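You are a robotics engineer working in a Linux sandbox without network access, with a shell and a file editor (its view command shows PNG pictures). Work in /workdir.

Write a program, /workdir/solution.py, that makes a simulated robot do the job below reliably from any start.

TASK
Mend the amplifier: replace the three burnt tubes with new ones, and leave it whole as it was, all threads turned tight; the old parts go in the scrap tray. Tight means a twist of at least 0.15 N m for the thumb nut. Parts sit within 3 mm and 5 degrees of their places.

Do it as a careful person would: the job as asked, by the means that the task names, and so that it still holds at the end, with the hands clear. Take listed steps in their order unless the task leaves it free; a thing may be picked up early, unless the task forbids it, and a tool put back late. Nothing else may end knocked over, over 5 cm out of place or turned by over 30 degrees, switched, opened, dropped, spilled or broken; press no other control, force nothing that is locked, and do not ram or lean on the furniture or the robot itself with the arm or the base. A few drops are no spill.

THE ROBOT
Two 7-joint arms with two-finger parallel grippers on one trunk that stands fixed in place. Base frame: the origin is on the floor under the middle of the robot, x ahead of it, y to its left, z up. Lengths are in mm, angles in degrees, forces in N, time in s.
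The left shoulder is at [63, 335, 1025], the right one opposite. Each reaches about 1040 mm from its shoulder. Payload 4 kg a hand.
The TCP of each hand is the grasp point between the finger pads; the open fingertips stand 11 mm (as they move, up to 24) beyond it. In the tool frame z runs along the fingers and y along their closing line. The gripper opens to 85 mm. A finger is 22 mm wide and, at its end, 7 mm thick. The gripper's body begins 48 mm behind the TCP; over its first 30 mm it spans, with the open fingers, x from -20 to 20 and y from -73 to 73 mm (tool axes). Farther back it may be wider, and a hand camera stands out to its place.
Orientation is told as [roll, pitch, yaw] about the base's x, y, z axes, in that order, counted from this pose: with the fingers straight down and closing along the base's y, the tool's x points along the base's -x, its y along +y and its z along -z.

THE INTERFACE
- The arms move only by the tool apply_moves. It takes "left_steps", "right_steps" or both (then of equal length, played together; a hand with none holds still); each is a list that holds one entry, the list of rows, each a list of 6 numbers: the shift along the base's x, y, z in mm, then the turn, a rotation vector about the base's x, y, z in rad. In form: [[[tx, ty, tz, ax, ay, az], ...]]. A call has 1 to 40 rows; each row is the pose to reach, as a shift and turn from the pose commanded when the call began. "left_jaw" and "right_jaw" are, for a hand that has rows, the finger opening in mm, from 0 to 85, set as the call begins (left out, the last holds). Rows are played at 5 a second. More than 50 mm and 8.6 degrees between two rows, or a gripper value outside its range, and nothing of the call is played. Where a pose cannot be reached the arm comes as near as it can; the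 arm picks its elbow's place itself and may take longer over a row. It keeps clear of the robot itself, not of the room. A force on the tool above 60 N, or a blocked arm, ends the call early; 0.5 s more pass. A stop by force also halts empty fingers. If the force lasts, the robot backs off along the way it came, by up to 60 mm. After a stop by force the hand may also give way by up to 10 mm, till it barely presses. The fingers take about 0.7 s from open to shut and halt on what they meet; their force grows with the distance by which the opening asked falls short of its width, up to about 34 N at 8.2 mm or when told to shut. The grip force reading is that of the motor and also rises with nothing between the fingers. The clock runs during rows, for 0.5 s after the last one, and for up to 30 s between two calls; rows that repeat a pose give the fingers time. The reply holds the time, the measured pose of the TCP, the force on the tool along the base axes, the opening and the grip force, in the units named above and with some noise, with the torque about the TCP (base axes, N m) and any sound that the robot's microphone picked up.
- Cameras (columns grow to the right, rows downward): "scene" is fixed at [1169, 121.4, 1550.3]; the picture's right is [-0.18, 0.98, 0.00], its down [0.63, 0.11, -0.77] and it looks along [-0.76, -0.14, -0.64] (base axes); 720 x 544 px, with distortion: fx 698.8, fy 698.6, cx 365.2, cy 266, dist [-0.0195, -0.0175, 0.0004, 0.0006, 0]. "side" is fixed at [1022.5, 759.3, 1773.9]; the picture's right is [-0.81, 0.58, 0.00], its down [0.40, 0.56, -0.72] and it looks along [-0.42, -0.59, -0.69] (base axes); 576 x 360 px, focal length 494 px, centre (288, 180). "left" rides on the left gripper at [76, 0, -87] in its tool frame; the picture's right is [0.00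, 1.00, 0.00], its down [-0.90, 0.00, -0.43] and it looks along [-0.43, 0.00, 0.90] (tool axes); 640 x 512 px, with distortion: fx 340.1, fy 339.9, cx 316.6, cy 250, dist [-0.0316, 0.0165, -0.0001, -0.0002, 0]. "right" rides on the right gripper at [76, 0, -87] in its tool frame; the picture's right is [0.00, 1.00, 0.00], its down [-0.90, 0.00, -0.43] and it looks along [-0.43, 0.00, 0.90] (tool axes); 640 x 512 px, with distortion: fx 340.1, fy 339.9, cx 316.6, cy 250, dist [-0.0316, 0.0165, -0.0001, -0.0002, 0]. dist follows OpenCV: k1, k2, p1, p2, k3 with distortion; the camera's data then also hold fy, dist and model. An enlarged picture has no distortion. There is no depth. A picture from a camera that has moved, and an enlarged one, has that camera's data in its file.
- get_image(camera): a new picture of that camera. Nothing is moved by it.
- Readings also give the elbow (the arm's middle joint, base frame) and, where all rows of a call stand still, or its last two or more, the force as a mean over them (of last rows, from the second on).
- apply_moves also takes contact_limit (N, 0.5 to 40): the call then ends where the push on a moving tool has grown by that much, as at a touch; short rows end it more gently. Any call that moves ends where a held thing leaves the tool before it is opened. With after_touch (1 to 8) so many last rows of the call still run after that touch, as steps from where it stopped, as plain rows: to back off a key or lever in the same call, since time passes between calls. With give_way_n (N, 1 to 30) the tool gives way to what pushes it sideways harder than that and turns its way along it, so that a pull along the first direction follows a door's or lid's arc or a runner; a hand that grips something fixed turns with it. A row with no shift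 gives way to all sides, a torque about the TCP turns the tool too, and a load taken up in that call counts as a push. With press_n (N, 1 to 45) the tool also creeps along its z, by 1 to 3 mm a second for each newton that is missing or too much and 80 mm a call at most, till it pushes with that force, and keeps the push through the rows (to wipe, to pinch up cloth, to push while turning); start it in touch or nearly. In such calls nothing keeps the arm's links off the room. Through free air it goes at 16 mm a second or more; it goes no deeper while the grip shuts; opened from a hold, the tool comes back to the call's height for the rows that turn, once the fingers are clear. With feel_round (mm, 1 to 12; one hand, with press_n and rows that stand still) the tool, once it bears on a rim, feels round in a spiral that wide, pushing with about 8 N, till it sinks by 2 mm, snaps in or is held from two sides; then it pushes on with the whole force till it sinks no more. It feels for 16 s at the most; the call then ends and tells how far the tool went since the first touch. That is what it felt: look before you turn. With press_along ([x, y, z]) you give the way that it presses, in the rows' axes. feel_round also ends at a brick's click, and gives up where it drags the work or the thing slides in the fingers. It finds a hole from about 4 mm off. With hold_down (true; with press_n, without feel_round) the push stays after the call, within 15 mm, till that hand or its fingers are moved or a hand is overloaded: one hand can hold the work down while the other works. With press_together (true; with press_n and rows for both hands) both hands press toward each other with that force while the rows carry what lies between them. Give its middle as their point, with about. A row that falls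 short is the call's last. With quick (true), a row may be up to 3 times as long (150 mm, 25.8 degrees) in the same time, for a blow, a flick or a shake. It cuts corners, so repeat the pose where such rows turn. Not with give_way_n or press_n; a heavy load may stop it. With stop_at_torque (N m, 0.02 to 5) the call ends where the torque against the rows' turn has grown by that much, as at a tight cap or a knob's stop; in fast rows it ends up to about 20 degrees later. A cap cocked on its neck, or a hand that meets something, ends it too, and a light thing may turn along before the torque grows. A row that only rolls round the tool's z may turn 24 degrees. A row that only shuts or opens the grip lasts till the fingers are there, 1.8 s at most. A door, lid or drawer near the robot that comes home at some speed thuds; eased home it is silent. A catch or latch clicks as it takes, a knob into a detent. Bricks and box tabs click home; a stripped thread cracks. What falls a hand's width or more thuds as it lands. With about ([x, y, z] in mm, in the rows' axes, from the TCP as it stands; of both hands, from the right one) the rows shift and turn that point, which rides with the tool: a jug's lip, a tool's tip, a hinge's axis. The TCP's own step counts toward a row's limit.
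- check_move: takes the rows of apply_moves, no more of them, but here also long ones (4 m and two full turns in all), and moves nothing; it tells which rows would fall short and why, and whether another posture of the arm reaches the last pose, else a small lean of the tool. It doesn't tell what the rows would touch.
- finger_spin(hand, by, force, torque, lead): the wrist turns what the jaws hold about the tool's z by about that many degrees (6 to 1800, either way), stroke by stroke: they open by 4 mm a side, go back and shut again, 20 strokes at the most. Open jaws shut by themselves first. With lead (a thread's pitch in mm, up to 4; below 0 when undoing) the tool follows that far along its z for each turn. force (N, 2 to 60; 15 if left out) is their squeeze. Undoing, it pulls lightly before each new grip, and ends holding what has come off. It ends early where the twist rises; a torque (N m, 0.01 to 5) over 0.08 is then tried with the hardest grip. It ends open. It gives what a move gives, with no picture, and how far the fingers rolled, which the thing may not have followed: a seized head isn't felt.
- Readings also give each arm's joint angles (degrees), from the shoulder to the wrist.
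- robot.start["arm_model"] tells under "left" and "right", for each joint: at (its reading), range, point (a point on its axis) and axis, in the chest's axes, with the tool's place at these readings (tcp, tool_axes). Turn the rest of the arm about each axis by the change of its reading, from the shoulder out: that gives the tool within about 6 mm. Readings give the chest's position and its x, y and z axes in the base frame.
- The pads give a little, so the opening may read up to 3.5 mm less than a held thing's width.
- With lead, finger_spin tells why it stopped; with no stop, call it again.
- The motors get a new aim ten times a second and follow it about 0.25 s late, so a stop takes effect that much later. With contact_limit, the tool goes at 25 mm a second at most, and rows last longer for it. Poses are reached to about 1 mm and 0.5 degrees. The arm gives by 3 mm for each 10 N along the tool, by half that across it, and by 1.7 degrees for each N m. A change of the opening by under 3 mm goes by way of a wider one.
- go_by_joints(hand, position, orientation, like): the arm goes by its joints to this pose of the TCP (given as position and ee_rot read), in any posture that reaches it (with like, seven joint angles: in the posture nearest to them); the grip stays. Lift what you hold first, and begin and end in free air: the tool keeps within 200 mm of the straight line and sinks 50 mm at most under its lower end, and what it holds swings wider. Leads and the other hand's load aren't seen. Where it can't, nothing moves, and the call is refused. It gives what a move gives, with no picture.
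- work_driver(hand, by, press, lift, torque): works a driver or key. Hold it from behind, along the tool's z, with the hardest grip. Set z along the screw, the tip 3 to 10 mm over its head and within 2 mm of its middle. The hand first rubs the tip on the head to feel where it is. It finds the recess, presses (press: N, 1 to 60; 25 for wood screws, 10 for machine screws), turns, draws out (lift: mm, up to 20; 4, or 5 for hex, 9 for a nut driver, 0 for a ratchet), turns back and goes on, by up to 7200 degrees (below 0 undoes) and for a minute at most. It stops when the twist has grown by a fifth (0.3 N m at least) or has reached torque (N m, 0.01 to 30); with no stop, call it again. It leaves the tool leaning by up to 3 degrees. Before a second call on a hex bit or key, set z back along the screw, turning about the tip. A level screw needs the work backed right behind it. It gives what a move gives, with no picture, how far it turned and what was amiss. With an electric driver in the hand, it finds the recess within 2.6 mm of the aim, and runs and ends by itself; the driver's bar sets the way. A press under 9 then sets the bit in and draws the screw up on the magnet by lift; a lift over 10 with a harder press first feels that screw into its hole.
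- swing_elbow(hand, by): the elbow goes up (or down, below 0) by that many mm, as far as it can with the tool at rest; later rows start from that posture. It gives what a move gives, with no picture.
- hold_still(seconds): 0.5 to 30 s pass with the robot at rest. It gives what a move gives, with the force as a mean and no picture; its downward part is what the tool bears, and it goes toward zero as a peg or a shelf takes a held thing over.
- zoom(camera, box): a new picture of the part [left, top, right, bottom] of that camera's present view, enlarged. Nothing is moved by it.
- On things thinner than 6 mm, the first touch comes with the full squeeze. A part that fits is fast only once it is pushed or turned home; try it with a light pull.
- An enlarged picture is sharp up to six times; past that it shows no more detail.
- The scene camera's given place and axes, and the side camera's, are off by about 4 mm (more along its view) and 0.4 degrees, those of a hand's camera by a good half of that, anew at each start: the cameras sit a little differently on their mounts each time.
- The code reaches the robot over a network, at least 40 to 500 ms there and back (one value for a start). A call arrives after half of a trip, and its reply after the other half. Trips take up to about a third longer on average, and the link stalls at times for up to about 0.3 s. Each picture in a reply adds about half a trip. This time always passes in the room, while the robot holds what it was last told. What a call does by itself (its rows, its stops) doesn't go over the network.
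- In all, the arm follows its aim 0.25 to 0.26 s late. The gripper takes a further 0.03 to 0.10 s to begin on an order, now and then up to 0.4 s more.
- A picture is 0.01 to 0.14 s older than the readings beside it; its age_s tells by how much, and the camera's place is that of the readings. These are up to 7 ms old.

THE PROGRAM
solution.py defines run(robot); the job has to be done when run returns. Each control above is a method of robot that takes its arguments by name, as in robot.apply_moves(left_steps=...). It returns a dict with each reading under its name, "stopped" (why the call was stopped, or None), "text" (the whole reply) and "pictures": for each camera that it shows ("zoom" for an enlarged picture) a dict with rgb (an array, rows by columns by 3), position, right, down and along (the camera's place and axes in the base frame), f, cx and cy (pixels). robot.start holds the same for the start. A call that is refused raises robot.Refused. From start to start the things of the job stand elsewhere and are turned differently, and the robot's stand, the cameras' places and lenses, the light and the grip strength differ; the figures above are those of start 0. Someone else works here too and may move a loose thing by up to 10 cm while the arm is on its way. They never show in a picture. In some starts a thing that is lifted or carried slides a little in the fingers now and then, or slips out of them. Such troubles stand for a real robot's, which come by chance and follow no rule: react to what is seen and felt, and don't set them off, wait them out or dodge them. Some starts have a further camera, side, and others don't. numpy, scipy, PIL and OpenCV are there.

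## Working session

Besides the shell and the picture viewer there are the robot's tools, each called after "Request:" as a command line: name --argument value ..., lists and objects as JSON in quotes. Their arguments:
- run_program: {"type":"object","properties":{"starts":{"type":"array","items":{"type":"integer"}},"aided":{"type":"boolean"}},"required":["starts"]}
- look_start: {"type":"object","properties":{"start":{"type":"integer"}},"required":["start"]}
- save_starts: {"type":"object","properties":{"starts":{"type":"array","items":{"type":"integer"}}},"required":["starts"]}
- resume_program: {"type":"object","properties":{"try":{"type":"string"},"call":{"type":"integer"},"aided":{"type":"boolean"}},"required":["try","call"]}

Start 0 reads:
time_s: 0.0
left_position: [350.1, 137.4, 1206.0]
left_ee_rot: [0.0, 0.0, 0.0]
left_ft_force: [-0.3, -0.3, 0.6]
left_ft_torque: [0.01, 0.0, 0.0]
left_opening: 85.0
left_grip_force: 0.0
left_joint angles: [33.1, 5.8, -0.3, 71.0, 0.0, 103.3, 146.6]
left_elbow: [95.8, 310.8, 1442.9]
right_position: [412.4, -203.5, 1144.6]
right_ee_rot: [0.1, -0.1, 0.0]
right_ft_force: [-0.6, 0.1, 0.2]
right_ft_torque: [0.01, 0.0, 0.02]
right_opening: 85.2
right_grip_force: 0.0
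right_joint angles: [-19.9, 13.5, -51.9, 78.2, 10.6, 93.2, 149.4]
right_elbow: [145.4, -370.2, 1436.9]
chest position: [0.1, -0.1, 1024.7]
chest axes: [[1.0, 0.0, 0.0], [0.0, 1.0, 0.0], [0.0, 0.0, 1.0]]
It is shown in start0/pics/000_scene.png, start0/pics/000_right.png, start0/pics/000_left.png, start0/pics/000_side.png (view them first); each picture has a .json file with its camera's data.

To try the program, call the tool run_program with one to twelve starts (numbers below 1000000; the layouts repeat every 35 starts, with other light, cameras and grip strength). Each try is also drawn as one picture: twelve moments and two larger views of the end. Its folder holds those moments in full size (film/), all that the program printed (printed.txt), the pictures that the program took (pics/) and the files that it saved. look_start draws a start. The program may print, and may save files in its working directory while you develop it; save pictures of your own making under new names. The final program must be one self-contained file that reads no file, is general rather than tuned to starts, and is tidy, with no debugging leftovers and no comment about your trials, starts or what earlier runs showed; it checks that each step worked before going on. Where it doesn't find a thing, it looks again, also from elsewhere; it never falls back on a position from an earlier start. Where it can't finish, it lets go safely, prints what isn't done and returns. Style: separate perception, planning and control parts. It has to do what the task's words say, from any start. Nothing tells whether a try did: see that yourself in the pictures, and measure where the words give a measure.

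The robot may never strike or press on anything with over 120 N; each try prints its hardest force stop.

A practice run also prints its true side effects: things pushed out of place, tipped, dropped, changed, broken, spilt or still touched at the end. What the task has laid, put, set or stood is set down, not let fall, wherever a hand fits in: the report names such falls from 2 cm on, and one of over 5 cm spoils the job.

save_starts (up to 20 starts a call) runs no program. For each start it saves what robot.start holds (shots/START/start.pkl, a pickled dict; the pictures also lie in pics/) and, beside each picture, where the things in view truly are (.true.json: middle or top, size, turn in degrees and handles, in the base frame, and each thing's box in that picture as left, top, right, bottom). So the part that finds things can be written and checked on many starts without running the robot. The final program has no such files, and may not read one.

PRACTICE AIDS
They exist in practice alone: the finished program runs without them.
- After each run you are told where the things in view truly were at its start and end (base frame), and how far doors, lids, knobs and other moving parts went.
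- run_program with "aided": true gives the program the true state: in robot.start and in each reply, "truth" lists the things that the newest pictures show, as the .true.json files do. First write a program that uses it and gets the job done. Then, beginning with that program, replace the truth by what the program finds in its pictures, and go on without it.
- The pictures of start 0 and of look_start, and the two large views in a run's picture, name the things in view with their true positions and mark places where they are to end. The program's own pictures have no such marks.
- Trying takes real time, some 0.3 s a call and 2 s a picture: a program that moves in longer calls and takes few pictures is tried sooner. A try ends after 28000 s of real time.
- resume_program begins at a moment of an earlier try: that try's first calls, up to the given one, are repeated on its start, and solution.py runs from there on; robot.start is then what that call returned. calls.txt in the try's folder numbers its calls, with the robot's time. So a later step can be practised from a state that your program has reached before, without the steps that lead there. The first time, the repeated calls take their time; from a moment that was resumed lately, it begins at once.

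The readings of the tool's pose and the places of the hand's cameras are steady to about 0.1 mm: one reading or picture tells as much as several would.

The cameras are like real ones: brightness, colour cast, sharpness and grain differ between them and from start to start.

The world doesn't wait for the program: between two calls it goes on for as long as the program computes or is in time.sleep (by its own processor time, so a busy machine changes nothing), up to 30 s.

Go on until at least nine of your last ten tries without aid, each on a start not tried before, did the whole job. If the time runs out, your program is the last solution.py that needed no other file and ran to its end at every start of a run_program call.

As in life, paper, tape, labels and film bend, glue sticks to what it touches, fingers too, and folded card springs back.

```bash
cd /workdir; ls -laR . | head -50; cat start0/pics/*.json | head -150; nproc; free -g; python3 -c "import sys;print(sys.version)"; pip list 2>/dev/null
```

```text
.:
total 16
drwxr-xr-x  4 agent agent 4096 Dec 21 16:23 .
drwxr-xr-x 22 root  root  4096 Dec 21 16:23 ..
drwxr-xr-x  2 agent agent 4096 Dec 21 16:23 pics
drwxr-xr-x  3 agent agent 4096 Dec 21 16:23 start0

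./pics:
total 8
drwxr-xr-x 2 agent agent 4096 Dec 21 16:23 .
drwxr-xr-x 4 agent agent 4096 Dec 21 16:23 ..

./start0:
total 12
drwxr-xr-x 3 agent agent 4096 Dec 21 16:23 .
drwxr-xr-x 4 agent agent 4096 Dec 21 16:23 ..
drwxr-xr-x 2 agent agent 4096 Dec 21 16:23 pics

./start0/pics:
total 1652
drwxr-xr-x 2 agent agent   4096 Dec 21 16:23 .
drwxr-xr-x 3 agent agent   4096 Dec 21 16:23 ..
-rw-r--r-- 1 agent agent    270 Jan  1  1970 000_left.json
-rw-r--r-- 1 agent agent 419216 Jan  1  1970 000_left.png
-rw-r--r-- 1 agent agent    274 Jan  1  1970 000_right.json
-rw-r--r-- 1 agent agent 419805 Jan  1  1970 000_right.png
-rw-r--r-- 1 agent agent    275 Jan  1  1970 000_scene.json
-rw-r--r-- 1 agent agent 497706 Jan  1  1970 000_scene.png
-rw-r--r-- 1 agent agent    196 Jan  1  1970 000_side.json
-rw-r--r-- 1 agent agent 322849 Jan  1  1970 000_side.png
{"position": [274.8, 137.6, 1292.7], "right": [0.0002, 1.0, -0.0006], "down": [0.9028, 0.0001, 0.43], "along": [0.43, -0.0006, -0.9028], "f": 340.1, "cx": 316.6, "cy": 250.0, "fy": 339.9, "dist": [-0.0316, 0.0165, -0.0001, -0.0002, 0], "model": "radial", "age_s": 0.033}{"position": [336.4, -204.1, 1232.3], "right": [0.0005, 1.0, 0.0005], "down": [0.9022, -0.0007, 0.4312], "along": [0.4312, 0.0003, -0.9022], "f": 340.1, "cx": 316.6, "cy": 250.0, "fy": 339.9, "dist": [-0.0316, 0.0165, -0.0001, -0.0002, 0], "model": "radial", "age_s": 0.046}{"position": [1169.0, 121.4, 1550.3], "right": [-0.1768, 0.9842, 0.0], "down": [0.6303, 0.1132, -0.7681], "along": [-0.756, -0.1358, -0.6404], "f": 698.8, "cx": 365.2, "cy": 266.0, "fy": 698.6, "dist": [-0.0195, -0.0175, 0.0004, 0.0006, 0], "model": "radial", "age_s": 0.022}{"position": [1022.5, 759.3, 1773.9], "right": [-0.8114, 0.5846, 0.0], "down": [0.4045, 0.5615, -0.7218], "along": [-0.422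, -0.5857, -0.6921], "f": 494.5, "cx": 288.0, "cy": 180.0, "age_s": 0.043}2
               total        used        free      shared  buff/cache   available
Mem:               3           0           3           0           0           3
Swap:              0           0           0
3.13.15 (main, Aug  5 2026, 12:25:43) [GCC 15.3.0]
```

View /workdir/start0/pics/000_scene.png

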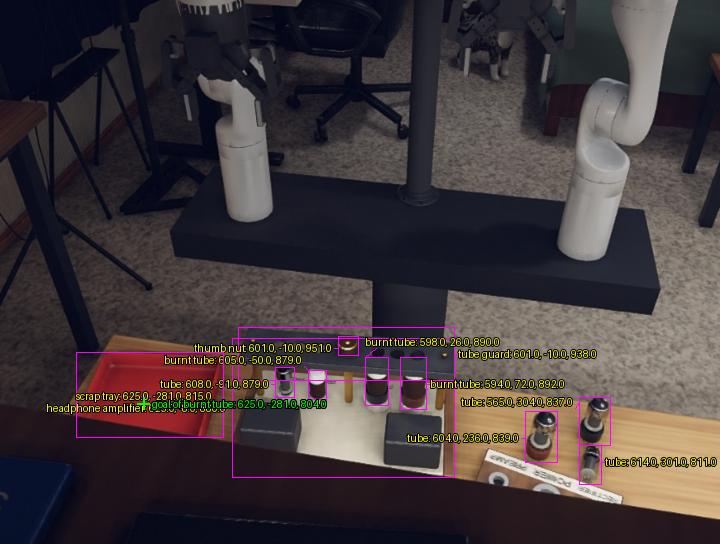

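View /workdir/start0/pics/000_right.png

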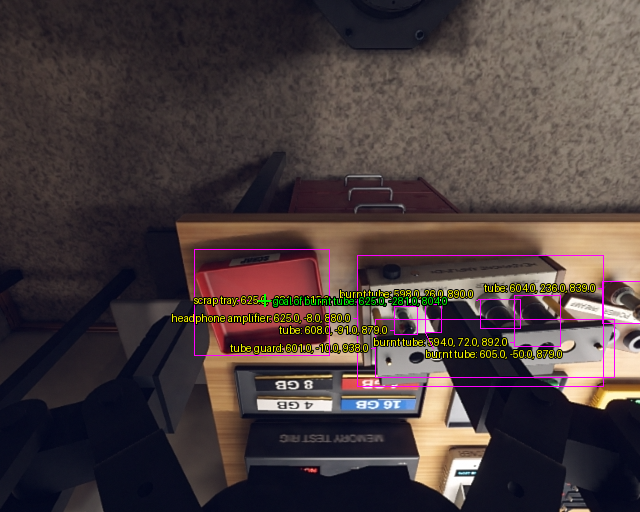

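View /workdir/start0/pics/000_left.png

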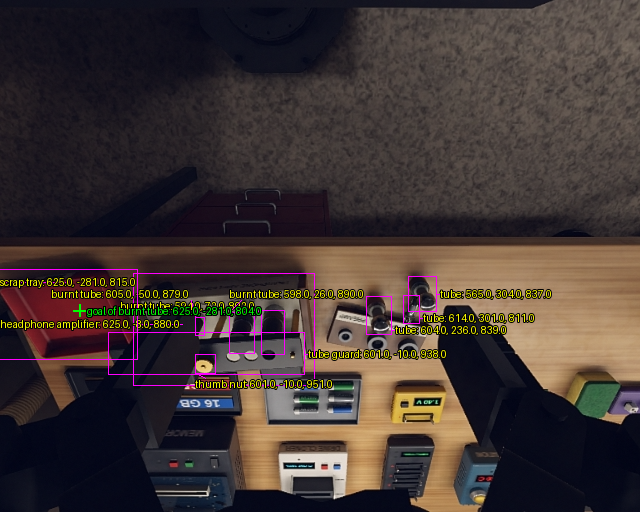

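View /workdir/start0/pics/000_side.png

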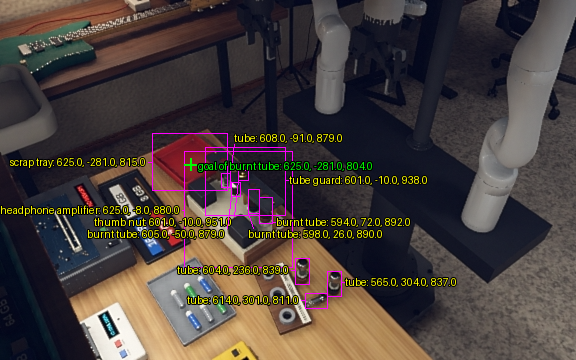

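Request:
save_starts --starts '[0,1,2,3,4,5,6,7,8,9,10,11,12,13,14,15,16,17,18,19]'

```text
shots/0: start.pkl, pics/000_scene.true.json, pics/000_right.true.json, pics/000_left.true.json, pics/000_side.true.json
shots/1: start.pkl, pics/000_scene.true.json, pics/000_right.true.json, pics/000_left.true.json, pics/000_side.true.json
shots/2: start.pkl, pics/000_scene.true.json, pics/000_right.true.json, pics/000_left.true.json, pics/000_side.true.json
shots/3: start.pkl, pics/000_scene.true.json, pics/000_right.true.json, pics/000_left.true.json, pics/000_side.true.json
shots/4: start.pkl, pics/000_scene.true.json, pics/000_right.true.json, pics/000_left.true.json, pics/000_side.true.json
shots/5: start.pkl, pics/000_scene.true.json, pics/000_right.true.json, pics/000_left.true.json, pics/000_side.true.json
shots/6: start.pkl, pics/000_scene.true.json, pics/000_right.true.json, pics/000_left.true.json, pics/000_side.true.json
shots/7: start.pkl, pics/000_scene.true.json, pics/000_right.true.json, pics/000_left.true.json, pics/000_side.true.json
shots/8: start.pkl, pics/000_scene.true.json, pics/000_right.true.json, pics/000_left.true.json, pics/000_side.true.json
shots/9: start.pkl, pics/000_scene.true.json, pics/000_right.true.json, pics/000_left.true.json, pics/000_side.true.json
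shots/10: start.pkl, pics/000_scene.true.json, pics/000_right.true.json, pics/000_left.true.json, pics/000_side.true.json
shots/11: start.pkl, pics/000_scene.true.json, pics/000_right.true.json, pics/000_left.true.json, pics/000_side.true.json
shots/12: start.pkl, pics/000_scene.true.json, pics/000_right.true.json, pics/000_left.true.json, pics/000_side.true.json
shots/13: start.pkl, pics/000_scene.true.json, pics/000_right.true.json, pics/000_left.true.json, pics/000_side.true.json
shots/14: start.pkl, pics/000_scene.true.json, pics/000_right.true.json, pics/000_left.true.json, pics/000_side.true.json
shots/15: start.pkl, pics/000_scene.true.json, pics/000_right.true.json, pics/000_left.true.json, pics/000_side.true.json
shots/16: start.pkl, pics/000_scene.true.json, pics/000_right.true.json, pics/000_left.true.json, pics/000_side.true.json
shots/17: start.pkl, pics/000_scene.true.json, pics/000_right.true.json, pics/000_left.true.json, pics/000_side.true.json
shots/18: start.pkl, pics/000_scene.true.json, pics/000_right.true.json, pics/000_left.true.json, pics/000_side.true.json
shots/19: start.pkl, pics/000_scene.true.json, pics/000_right.true.json, pics/000_left.true.json, pics/000_side.true.json
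```

```bash
cd /workdir; ls -R shots | head -40; for f in shots/0/pics/*.true.json; do echo $f; cat $f; echo; done; python3 -c "
import cv2,scipy,numpy;print(cv2.__version__,scipy.__version__,numpy.__version__)"; python3 -c "import torch" ; python3 -c "import sklearn"; python3 -c "import matplotlib"; which gcc g++ cc
```

```text
shots:
0
1
10
11
12
13
14
15
16
17
18
19
2
3
4
5
6
7
8
9

shots/0:
pics
start.pkl

shots/0/pics:
000_left.json
000_left.png
000_left.true.json
000_right.json
000_right.png
000_right.true.json
000_scene.json
000_scene.png
000_scene.true.json
000_side.json
000_side.png
000_side.true.json

shots/0/pics/000_left.true.json
{"time_s": 0.0, "things": [{"name": "headphone amplifier", "centre": [625.0, -8.0, 880.0], "size": [270.0, 154.0, 160.0], "yaw": -85.0, "tilt": 0, "foot_top_z": [800.0, 960.0], "box": [133, 273, 314, 385]}, {"name": "tube guard", "centre": [601.0, -10.0, 938.0], "size": [256.0, 52.0, 11.0], "yaw": -85.0, "tilt": 0, "foot_top_z": [933.0, 944.0], "box": [108, 332, 304, 374]}, {"name": "tube", "centre": [604.0, 236.0, 839.0], "size": [32.0, 32.0, 78.0], "yaw": -160.0, "tilt": 0, "foot_top_z": [800.0, 879.0], "box": [366, 296, 391, 334]}, {"name": "tube", "centre": [565.0, 304.0, 837.0], "size": [30.0, 30.0, 74.0], "yaw": -54.0, "tilt": 0, "foot_top_z": [800.0, 875.0], "box": [408, 276, 436, 311]}, {"name": "tube", "centre": [614.0, 301.0, 811.0], "size": [21.0, 21.0, 53.0], "yaw": -102.0, "tilt": 90, "foot_top_z": [797.0, 824.0], "box": [403, 295, 419, 323]}, {"name": "tube", "centre": [608.0, -91.0, 879.0], "size": [21.0, 21.0, 53.0], "yaw": -85.0, "tilt": 0, "foot_top_z": [852.0, 905.0]}, {"name": "thumb nut", "centre": [601.0, -10.0, 951.0], "size": [24.0, 23.0, 14.0], "yaw": -85.0, "tilt": 0, "foot_top_z": [944.0, 958.0], "box":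 [195, 354, 215, 373]}, {"name": "burnt tube", "centre": [594.0, 72.0, 892.0], "size": [32.0, 32.0, 78.0], "yaw": -85.0, "tilt": 0, "foot_top_z": [853.0, 931.0], "box": [261, 310, 284, 354]}, {"name": "burnt tube", "centre": [598.0, 26.0, 890.0], "size": [30.0, 30.0, 74.0], "yaw": -85.0, "tilt": 0, "foot_top_z": [853.0, 927.0], "box": [229, 312, 254, 353]}, {"name": "burnt tube", "centre": [605.0, -50.0, 879.0], "size": [21.0, 21.0, 53.0], "yaw": -85.0, "tilt": 0, "foot_top_z": [852.0, 905.0], "box": [195, 317, 204, 335]}, {"name": "tamp scrap", "top": [625.0, -281.0, 804.0], "size": [164.0, 144.0], "yaw": -82.0}, {"name": "scrap tray", "centre": [625.0, -281.0, 815.0], "size": [170.0, 150.0, 30.0], "yaw": -82.0, "tilt": 0, "foot_top_z": [800.0, 830.0], "box": [-1, 269, 137, 359]}]}
shots/0/pics/000_right.true.json
{"time_s": 0.0, "things": [{"name": "headphone amplifier", "centre": [625.0, -8.0, 880.0], "size": [270.0, 154.0, 160.0], "yaw": -85.0, "tilt": 0, "foot_top_z": [800.0, 960.0], "box": [357, 255, 603, 386]}, {"name": "tube guard", "centre": [601.0, -10.0, 938.0], "size": [256.0, 52.0, 11.0], "yaw": -85.0, "tilt": 0, "foot_top_z": [933.0, 944.0], "box": [375, 319, 614, 377]}, {"name": "tube", "centre": [604.0, 236.0, 839.0], "size": [32.0, 32.0, 78.0], "yaw": -160.0, "tilt": 0, "foot_top_z": [800.0, 879.0], "box": [602, 281, 645, 323]}, {"name": "tube", "centre": [565.0, 304.0, 837.0], "size": [30.0, 30.0, 74.0], "yaw": -54.0, "tilt": 0, "foot_top_z": [800.0, 875.0]}, {"name": "tube", "centre": [614.0, 301.0, 811.0], "size": [21.0, 21.0, 53.0], "yaw": -102.0, "tilt": 90, "foot_top_z": [797.0, 824.0]}, {"name": "tube", "centre": [608.0, -91.0, 879.0], "size": [21.0, 21.0, 53.0], "yaw": -85.0, "tilt": 0, "foot_top_z": [852.0, 905.0], "box": [394, 306, 417, 334]},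 {"name": "thumb nut", "centre": [601.0, -10.0, 951.0], "size": [24.0, 23.0, 14.0], "yaw": -85.0, "tilt": 0, "foot_top_z": [944.0, 958.0]}, {"name": "burnt tube", "centre": [594.0, 72.0, 892.0], "size": [32.0, 32.0, 78.0], "yaw": -85.0, "tilt": 0, "foot_top_z": [853.0, 931.0], "box": [514, 295, 560, 346]}, {"name": "burnt tube", "centre": [598.0, 26.0, 890.0], "size": [30.0, 30.0, 74.0], "yaw": -85.0, "tilt": 0, "foot_top_z": [853.0, 927.0], "box": [480, 299, 520, 328]}, {"name": "burnt tube", "centre": [605.0, -50.0, 879.0], "size": [21.0, 21.0, 53.0], "yaw": -85.0, "tilt": 0, "foot_top_z": [852.0, 905.0], "box": [425, 304, 441, 332]}, {"name": "tamp scrap", "top": [625.0, -281.0, 804.0], "size": [164.0, 144.0], "yaw": -82.0}, {"name": "scrap tray", "centre": [625.0, -281.0, 815.0], "size": [170.0, 150.0, 30.0], "yaw": -82.0, "tilt": 0, "foot_top_z": [800.0, 830.0], "box": [194, 249, 329, 355]}]}
shots/0/pics/000_scene.true.json
{"time_s": 0.0, "things": [{"name": "headphone amplifier", "centre": [625.0, -8.0, 880.0], "size": [270.0, 154.0, 160.0], "yaw": -85.0, "tilt": 0, "foot_top_z": [800.0, 960.0], "box": [232, 338, 454, 477]}, {"name": "tube guard", "centre": [601.0, -10.0, 938.0], "size": [256.0, 52.0, 11.0], "yaw": -85.0, "tilt": 0, "foot_top_z": [933.0, 944.0], "box": [238, 327, 454, 380]}, {"name": "tube", "centre": [604.0, 236.0, 839.0], "size": [32.0, 32.0, 78.0], "yaw": -160.0, "tilt": 0, "foot_top_z": [800.0, 879.0], "box": [525, 411, 557, 462]}, {"name": "tube", "centre": [565.0, 304.0, 837.0], "size": [30.0, 30.0, 74.0], "yaw": -54.0, "tilt": 0, "foot_top_z": [800.0, 875.0], "box": [579, 397, 610, 445]}, {"name": "tube", "centre": [614.0, 301.0, 811.0], "size": [21.0, 21.0, 53.0], "yaw": -102.0, "tilt": 90, "foot_top_z": [797.0, 824.0], "box": [579, 445,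 601, 484]}, {"name": "tube", "centre": [608.0, -91.0, 879.0], "size": [21.0, 21.0, 53.0], "yaw": -85.0, "tilt": 0, "foot_top_z": [852.0, 905.0], "box": [275, 367, 294, 397]}, {"name": "thumb nut", "centre": [601.0, -10.0, 951.0], "size": [24.0, 23.0, 14.0], "yaw": -85.0, "tilt": 0, "foot_top_z": [944.0, 958.0], "box": [338, 336, 358, 355]}, {"name": "burnt tube", "centre": [594.0, 72.0, 892.0], "size": [32.0, 32.0, 78.0], "yaw": -85.0, "tilt": 0, "foot_top_z": [853.0, 931.0], "box": [400, 357, 426, 409]}, {"name": "burnt tube", "centre": [598.0, 26.0, 890.0], "size": [30.0, 30.0, 74.0], "yaw": -85.0, "tilt": 0, "foot_top_z": [853.0, 927.0], "box": [365, 357, 388, 405]}, {"name": "burnt tube", "centre": [605.0, -50.0, 879.0], "size": [21.0, 21.0, 53.0], "yaw": -85.0, "tilt": 0, "foot_top_z": [852.0, 905.0], "box": [308, 370, 326, 399]}, {"name": "tamp scrap", "top": [625.0, -281.0, 804.0], "size": [164.0, 144.0], "yaw": -82.0}, {"name": "scrap tray", "centre": [625.0, -281.0, 815.0], "size": [170.0, 150.0, 30.0], "yaw": -82.0, "tilt": 0, "foot_top_z": [800.0, 830.0], "box": [76, 352, 223, 437]}]}
shots/0/pics/000_side.true.json
{"time_s": 0.0, "things": [{"name": "headphone amplifier", "centre": [625.0, -8.0, 880.0], "size": [270.0, 154.0, 160.0], "yaw": -85.0, "tilt": 0, "foot_top_z": [800.0, 960.0], "box": [184, 151, 292, 267]}, {"name": "tube guard", "centre": [601.0, -10.0, 938.0], "size": [256.0, 52.0, 11.0], "yaw": -85.0, "tilt": 0, "foot_top_z": [933.0, 944.0], "box": [205, 147, 285, 215]}, {"name": "tube", "centre": [604.0, 236.0, 839.0], "size": [32.0, 32.0, 78.0], "yaw": -160.0, "tilt": 0, "foot_top_z": [800.0, 879.0], "box": [295, 258, 309, 284]}, {"name": "tube", "centre": [565.0, 304.0, 837.0], "size": [30.0, 30.0, 74.0], "yaw": -54.0, "tilt": 0, "foot_top_z":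 [800.0, 875.0], "box": [327, 271, 341, 296]}, {"name": "tube", "centre": [614.0, 301.0, 811.0], "size": [21.0, 21.0, 53.0], "yaw": -102.0, "tilt": 90, "foot_top_z": [797.0, 824.0], "box": [305, 293, 327, 308]}, {"name": "tube", "centre": [608.0, -91.0, 879.0], "size": [21.0, 21.0, 53.0], "yaw": -85.0, "tilt": 0, "foot_top_z": [852.0, 905.0], "box": [221, 173, 230, 187]}, {"name": "thumb nut", "centre": [601.0, -10.0, 951.0], "size": [24.0, 23.0, 14.0], "yaw": -85.0, "tilt": 0, "foot_top_z": [944.0, 958.0], "box": [238, 170, 248, 180]}, {"name": "burnt tube", "centre": [594.0, 72.0, 892.0], "size": [32.0, 32.0, 78.0], "yaw": -85.0, "tilt": 0, "foot_top_z": [853.0, 931.0], "box": [259, 197, 272, 223]}, {"name": "burnt tube", "centre": [598.0, 26.0, 890.0], "size": [30.0, 30.0, 74.0], "yaw": -85.0, "tilt": 0, "foot_top_z": [853.0, 927.0], "box": [248, 189, 259, 213]}, {"name": "burnt tube", "centre": [605.0, -50.0, 879.0], "size": [21.0, 21.0, 53.0], "yaw": -85.0, "tilt": 0, "foot_top_z": [852.0, 905.0], "box": [231, 182, 240, 196]}, {"name": "tamp scrap", "top": [625.0, -281.0, 804.0], "size": [164.0, 144.0], "yaw": -82.0}, {"name": "scrap tray", "centre": [625.0, -281.0, 815.0], "size": [170.0, 150.0, 30.0], "yaw": -82.0, "tilt": 0, "foot_top_z": [800.0, 830.0], "box": [152, 133, 227, 190]}]}
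4.12.0 1.16.1 2.3.5Traceback (most recent call last):
  File "<string>", line 1, in <module>
    import torch
ModuleNotFoundError: No module named 'torch'
Traceback (most recent call last):
  File "<string>", line 1, in <module>
    import sklearn
ModuleNotFoundError: No module named 'sklearn'
Traceback (most recent call last):
  File "<string>", line 1, in <module>
    import matplotlib
ModuleNotFoundError: No module named 'matplotlib'
which: no gcc in (/usr/local/sbin:/usr/local/bin:/usr/sbin:/usr/bin:/sbin:/bin)
which: no g++ in (/usr/local/sbin:/usr/local/bin:/usr/sbin:/usr/bin:/sbin:/bin)
which: no cc in (/usr/local/sbin:/usr/local/bin:/usr/sbin:/usr/bin:/sbin:/bin)
```

Request:
save_starts --starts '[20,21,22,23,24,25,26,27,28,29,30,31,32,33,34,35,36,37,38,39]'

```text
shots/20: start.pkl, pics/000_scene.true.json, pics/000_right.true.json, pics/000_left.true.json, pics/000_side.true.json
shots/21: start.pkl, pics/000_scene.true.json, pics/000_right.true.json, pics/000_left.true.json, pics/000_side.true.json
shots/22: start.pkl, pics/000_scene.true.json, pics/000_right.true.json, pics/000_left.true.json, pics/000_side.true.json
shots/23: start.pkl, pics/000_scene.true.json, pics/000_right.true.json, pics/000_left.true.json, pics/000_side.true.json
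shots/24: start.pkl, pics/000_scene.true.json, pics/000_right.true.json, pics/000_left.true.json, pics/000_side.true.json
shots/25: start.pkl, pics/000_scene.true.json, pics/000_right.true.json, pics/000_left.true.json, pics/000_side.true.json
shots/26: start.pkl, pics/000_scene.true.json, pics/000_right.true.json, pics/000_left.true.json, pics/000_side.true.json
shots/27: start.pkl, pics/000_scene.true.json, pics/000_right.true.json, pics/000_left.true.json, pics/000_side.true.json
shots/28: start.pkl, pics/000_scene.true.json, pics/000_right.true.json, pics/000_left.true.json, pics/000_side.true.json
shots/29: start.pkl, pics/000_scene.true.json, pics/000_right.true.json, pics/000_left.true.json, pics/000_side.true.json
shots/30: start.pkl, pics/000_scene.true.json, pics/000_right.true.json, pics/000_left.true.json, pics/000_side.true.json
shots/31: start.pkl, pics/000_scene.true.json, pics/000_right.true.json, pics/000_left.true.json, pics/000_side.true.json
shots/32: start.pkl, pics/000_scene.true.json, pics/000_right.true.json, pics/000_left.true.json, pics/000_side.true.json
shots/33: start.pkl, pics/000_scene.true.json, pics/000_right.true.json, pics/000_left.true.json, pics/000_side.true.json
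shots/34: start.pkl, pics/000_scene.true.json, pics/000_right.true.json, pics/000_left.true.json, pics/000_side.true.json
shots/35: start.pkl, pics/000_scene.true.json, pics/000_right.true.json, pics/000_left.true.json, pics/000_side.true.json
shots/36: start.pkl, pics/000_scene.true.json, pics/000_right.true.json, pics/000_left.true.json, pics/000_side.true.json
shots/37: start.pkl, pics/000_scene.true.json, pics/000_right.true.json, pics/000_left.true.json, pics/000_side.true.json
shots/38: start.pkl, pics/000_scene.true.json, pics/000_right.true.json, pics/000_left.true.json, pics/000_side.true.json
shots/39: start.pkl, pics/000_scene.true.json, pics/000_right.true.json, pics/000_left.true.json, pics/000_side.true.json
```

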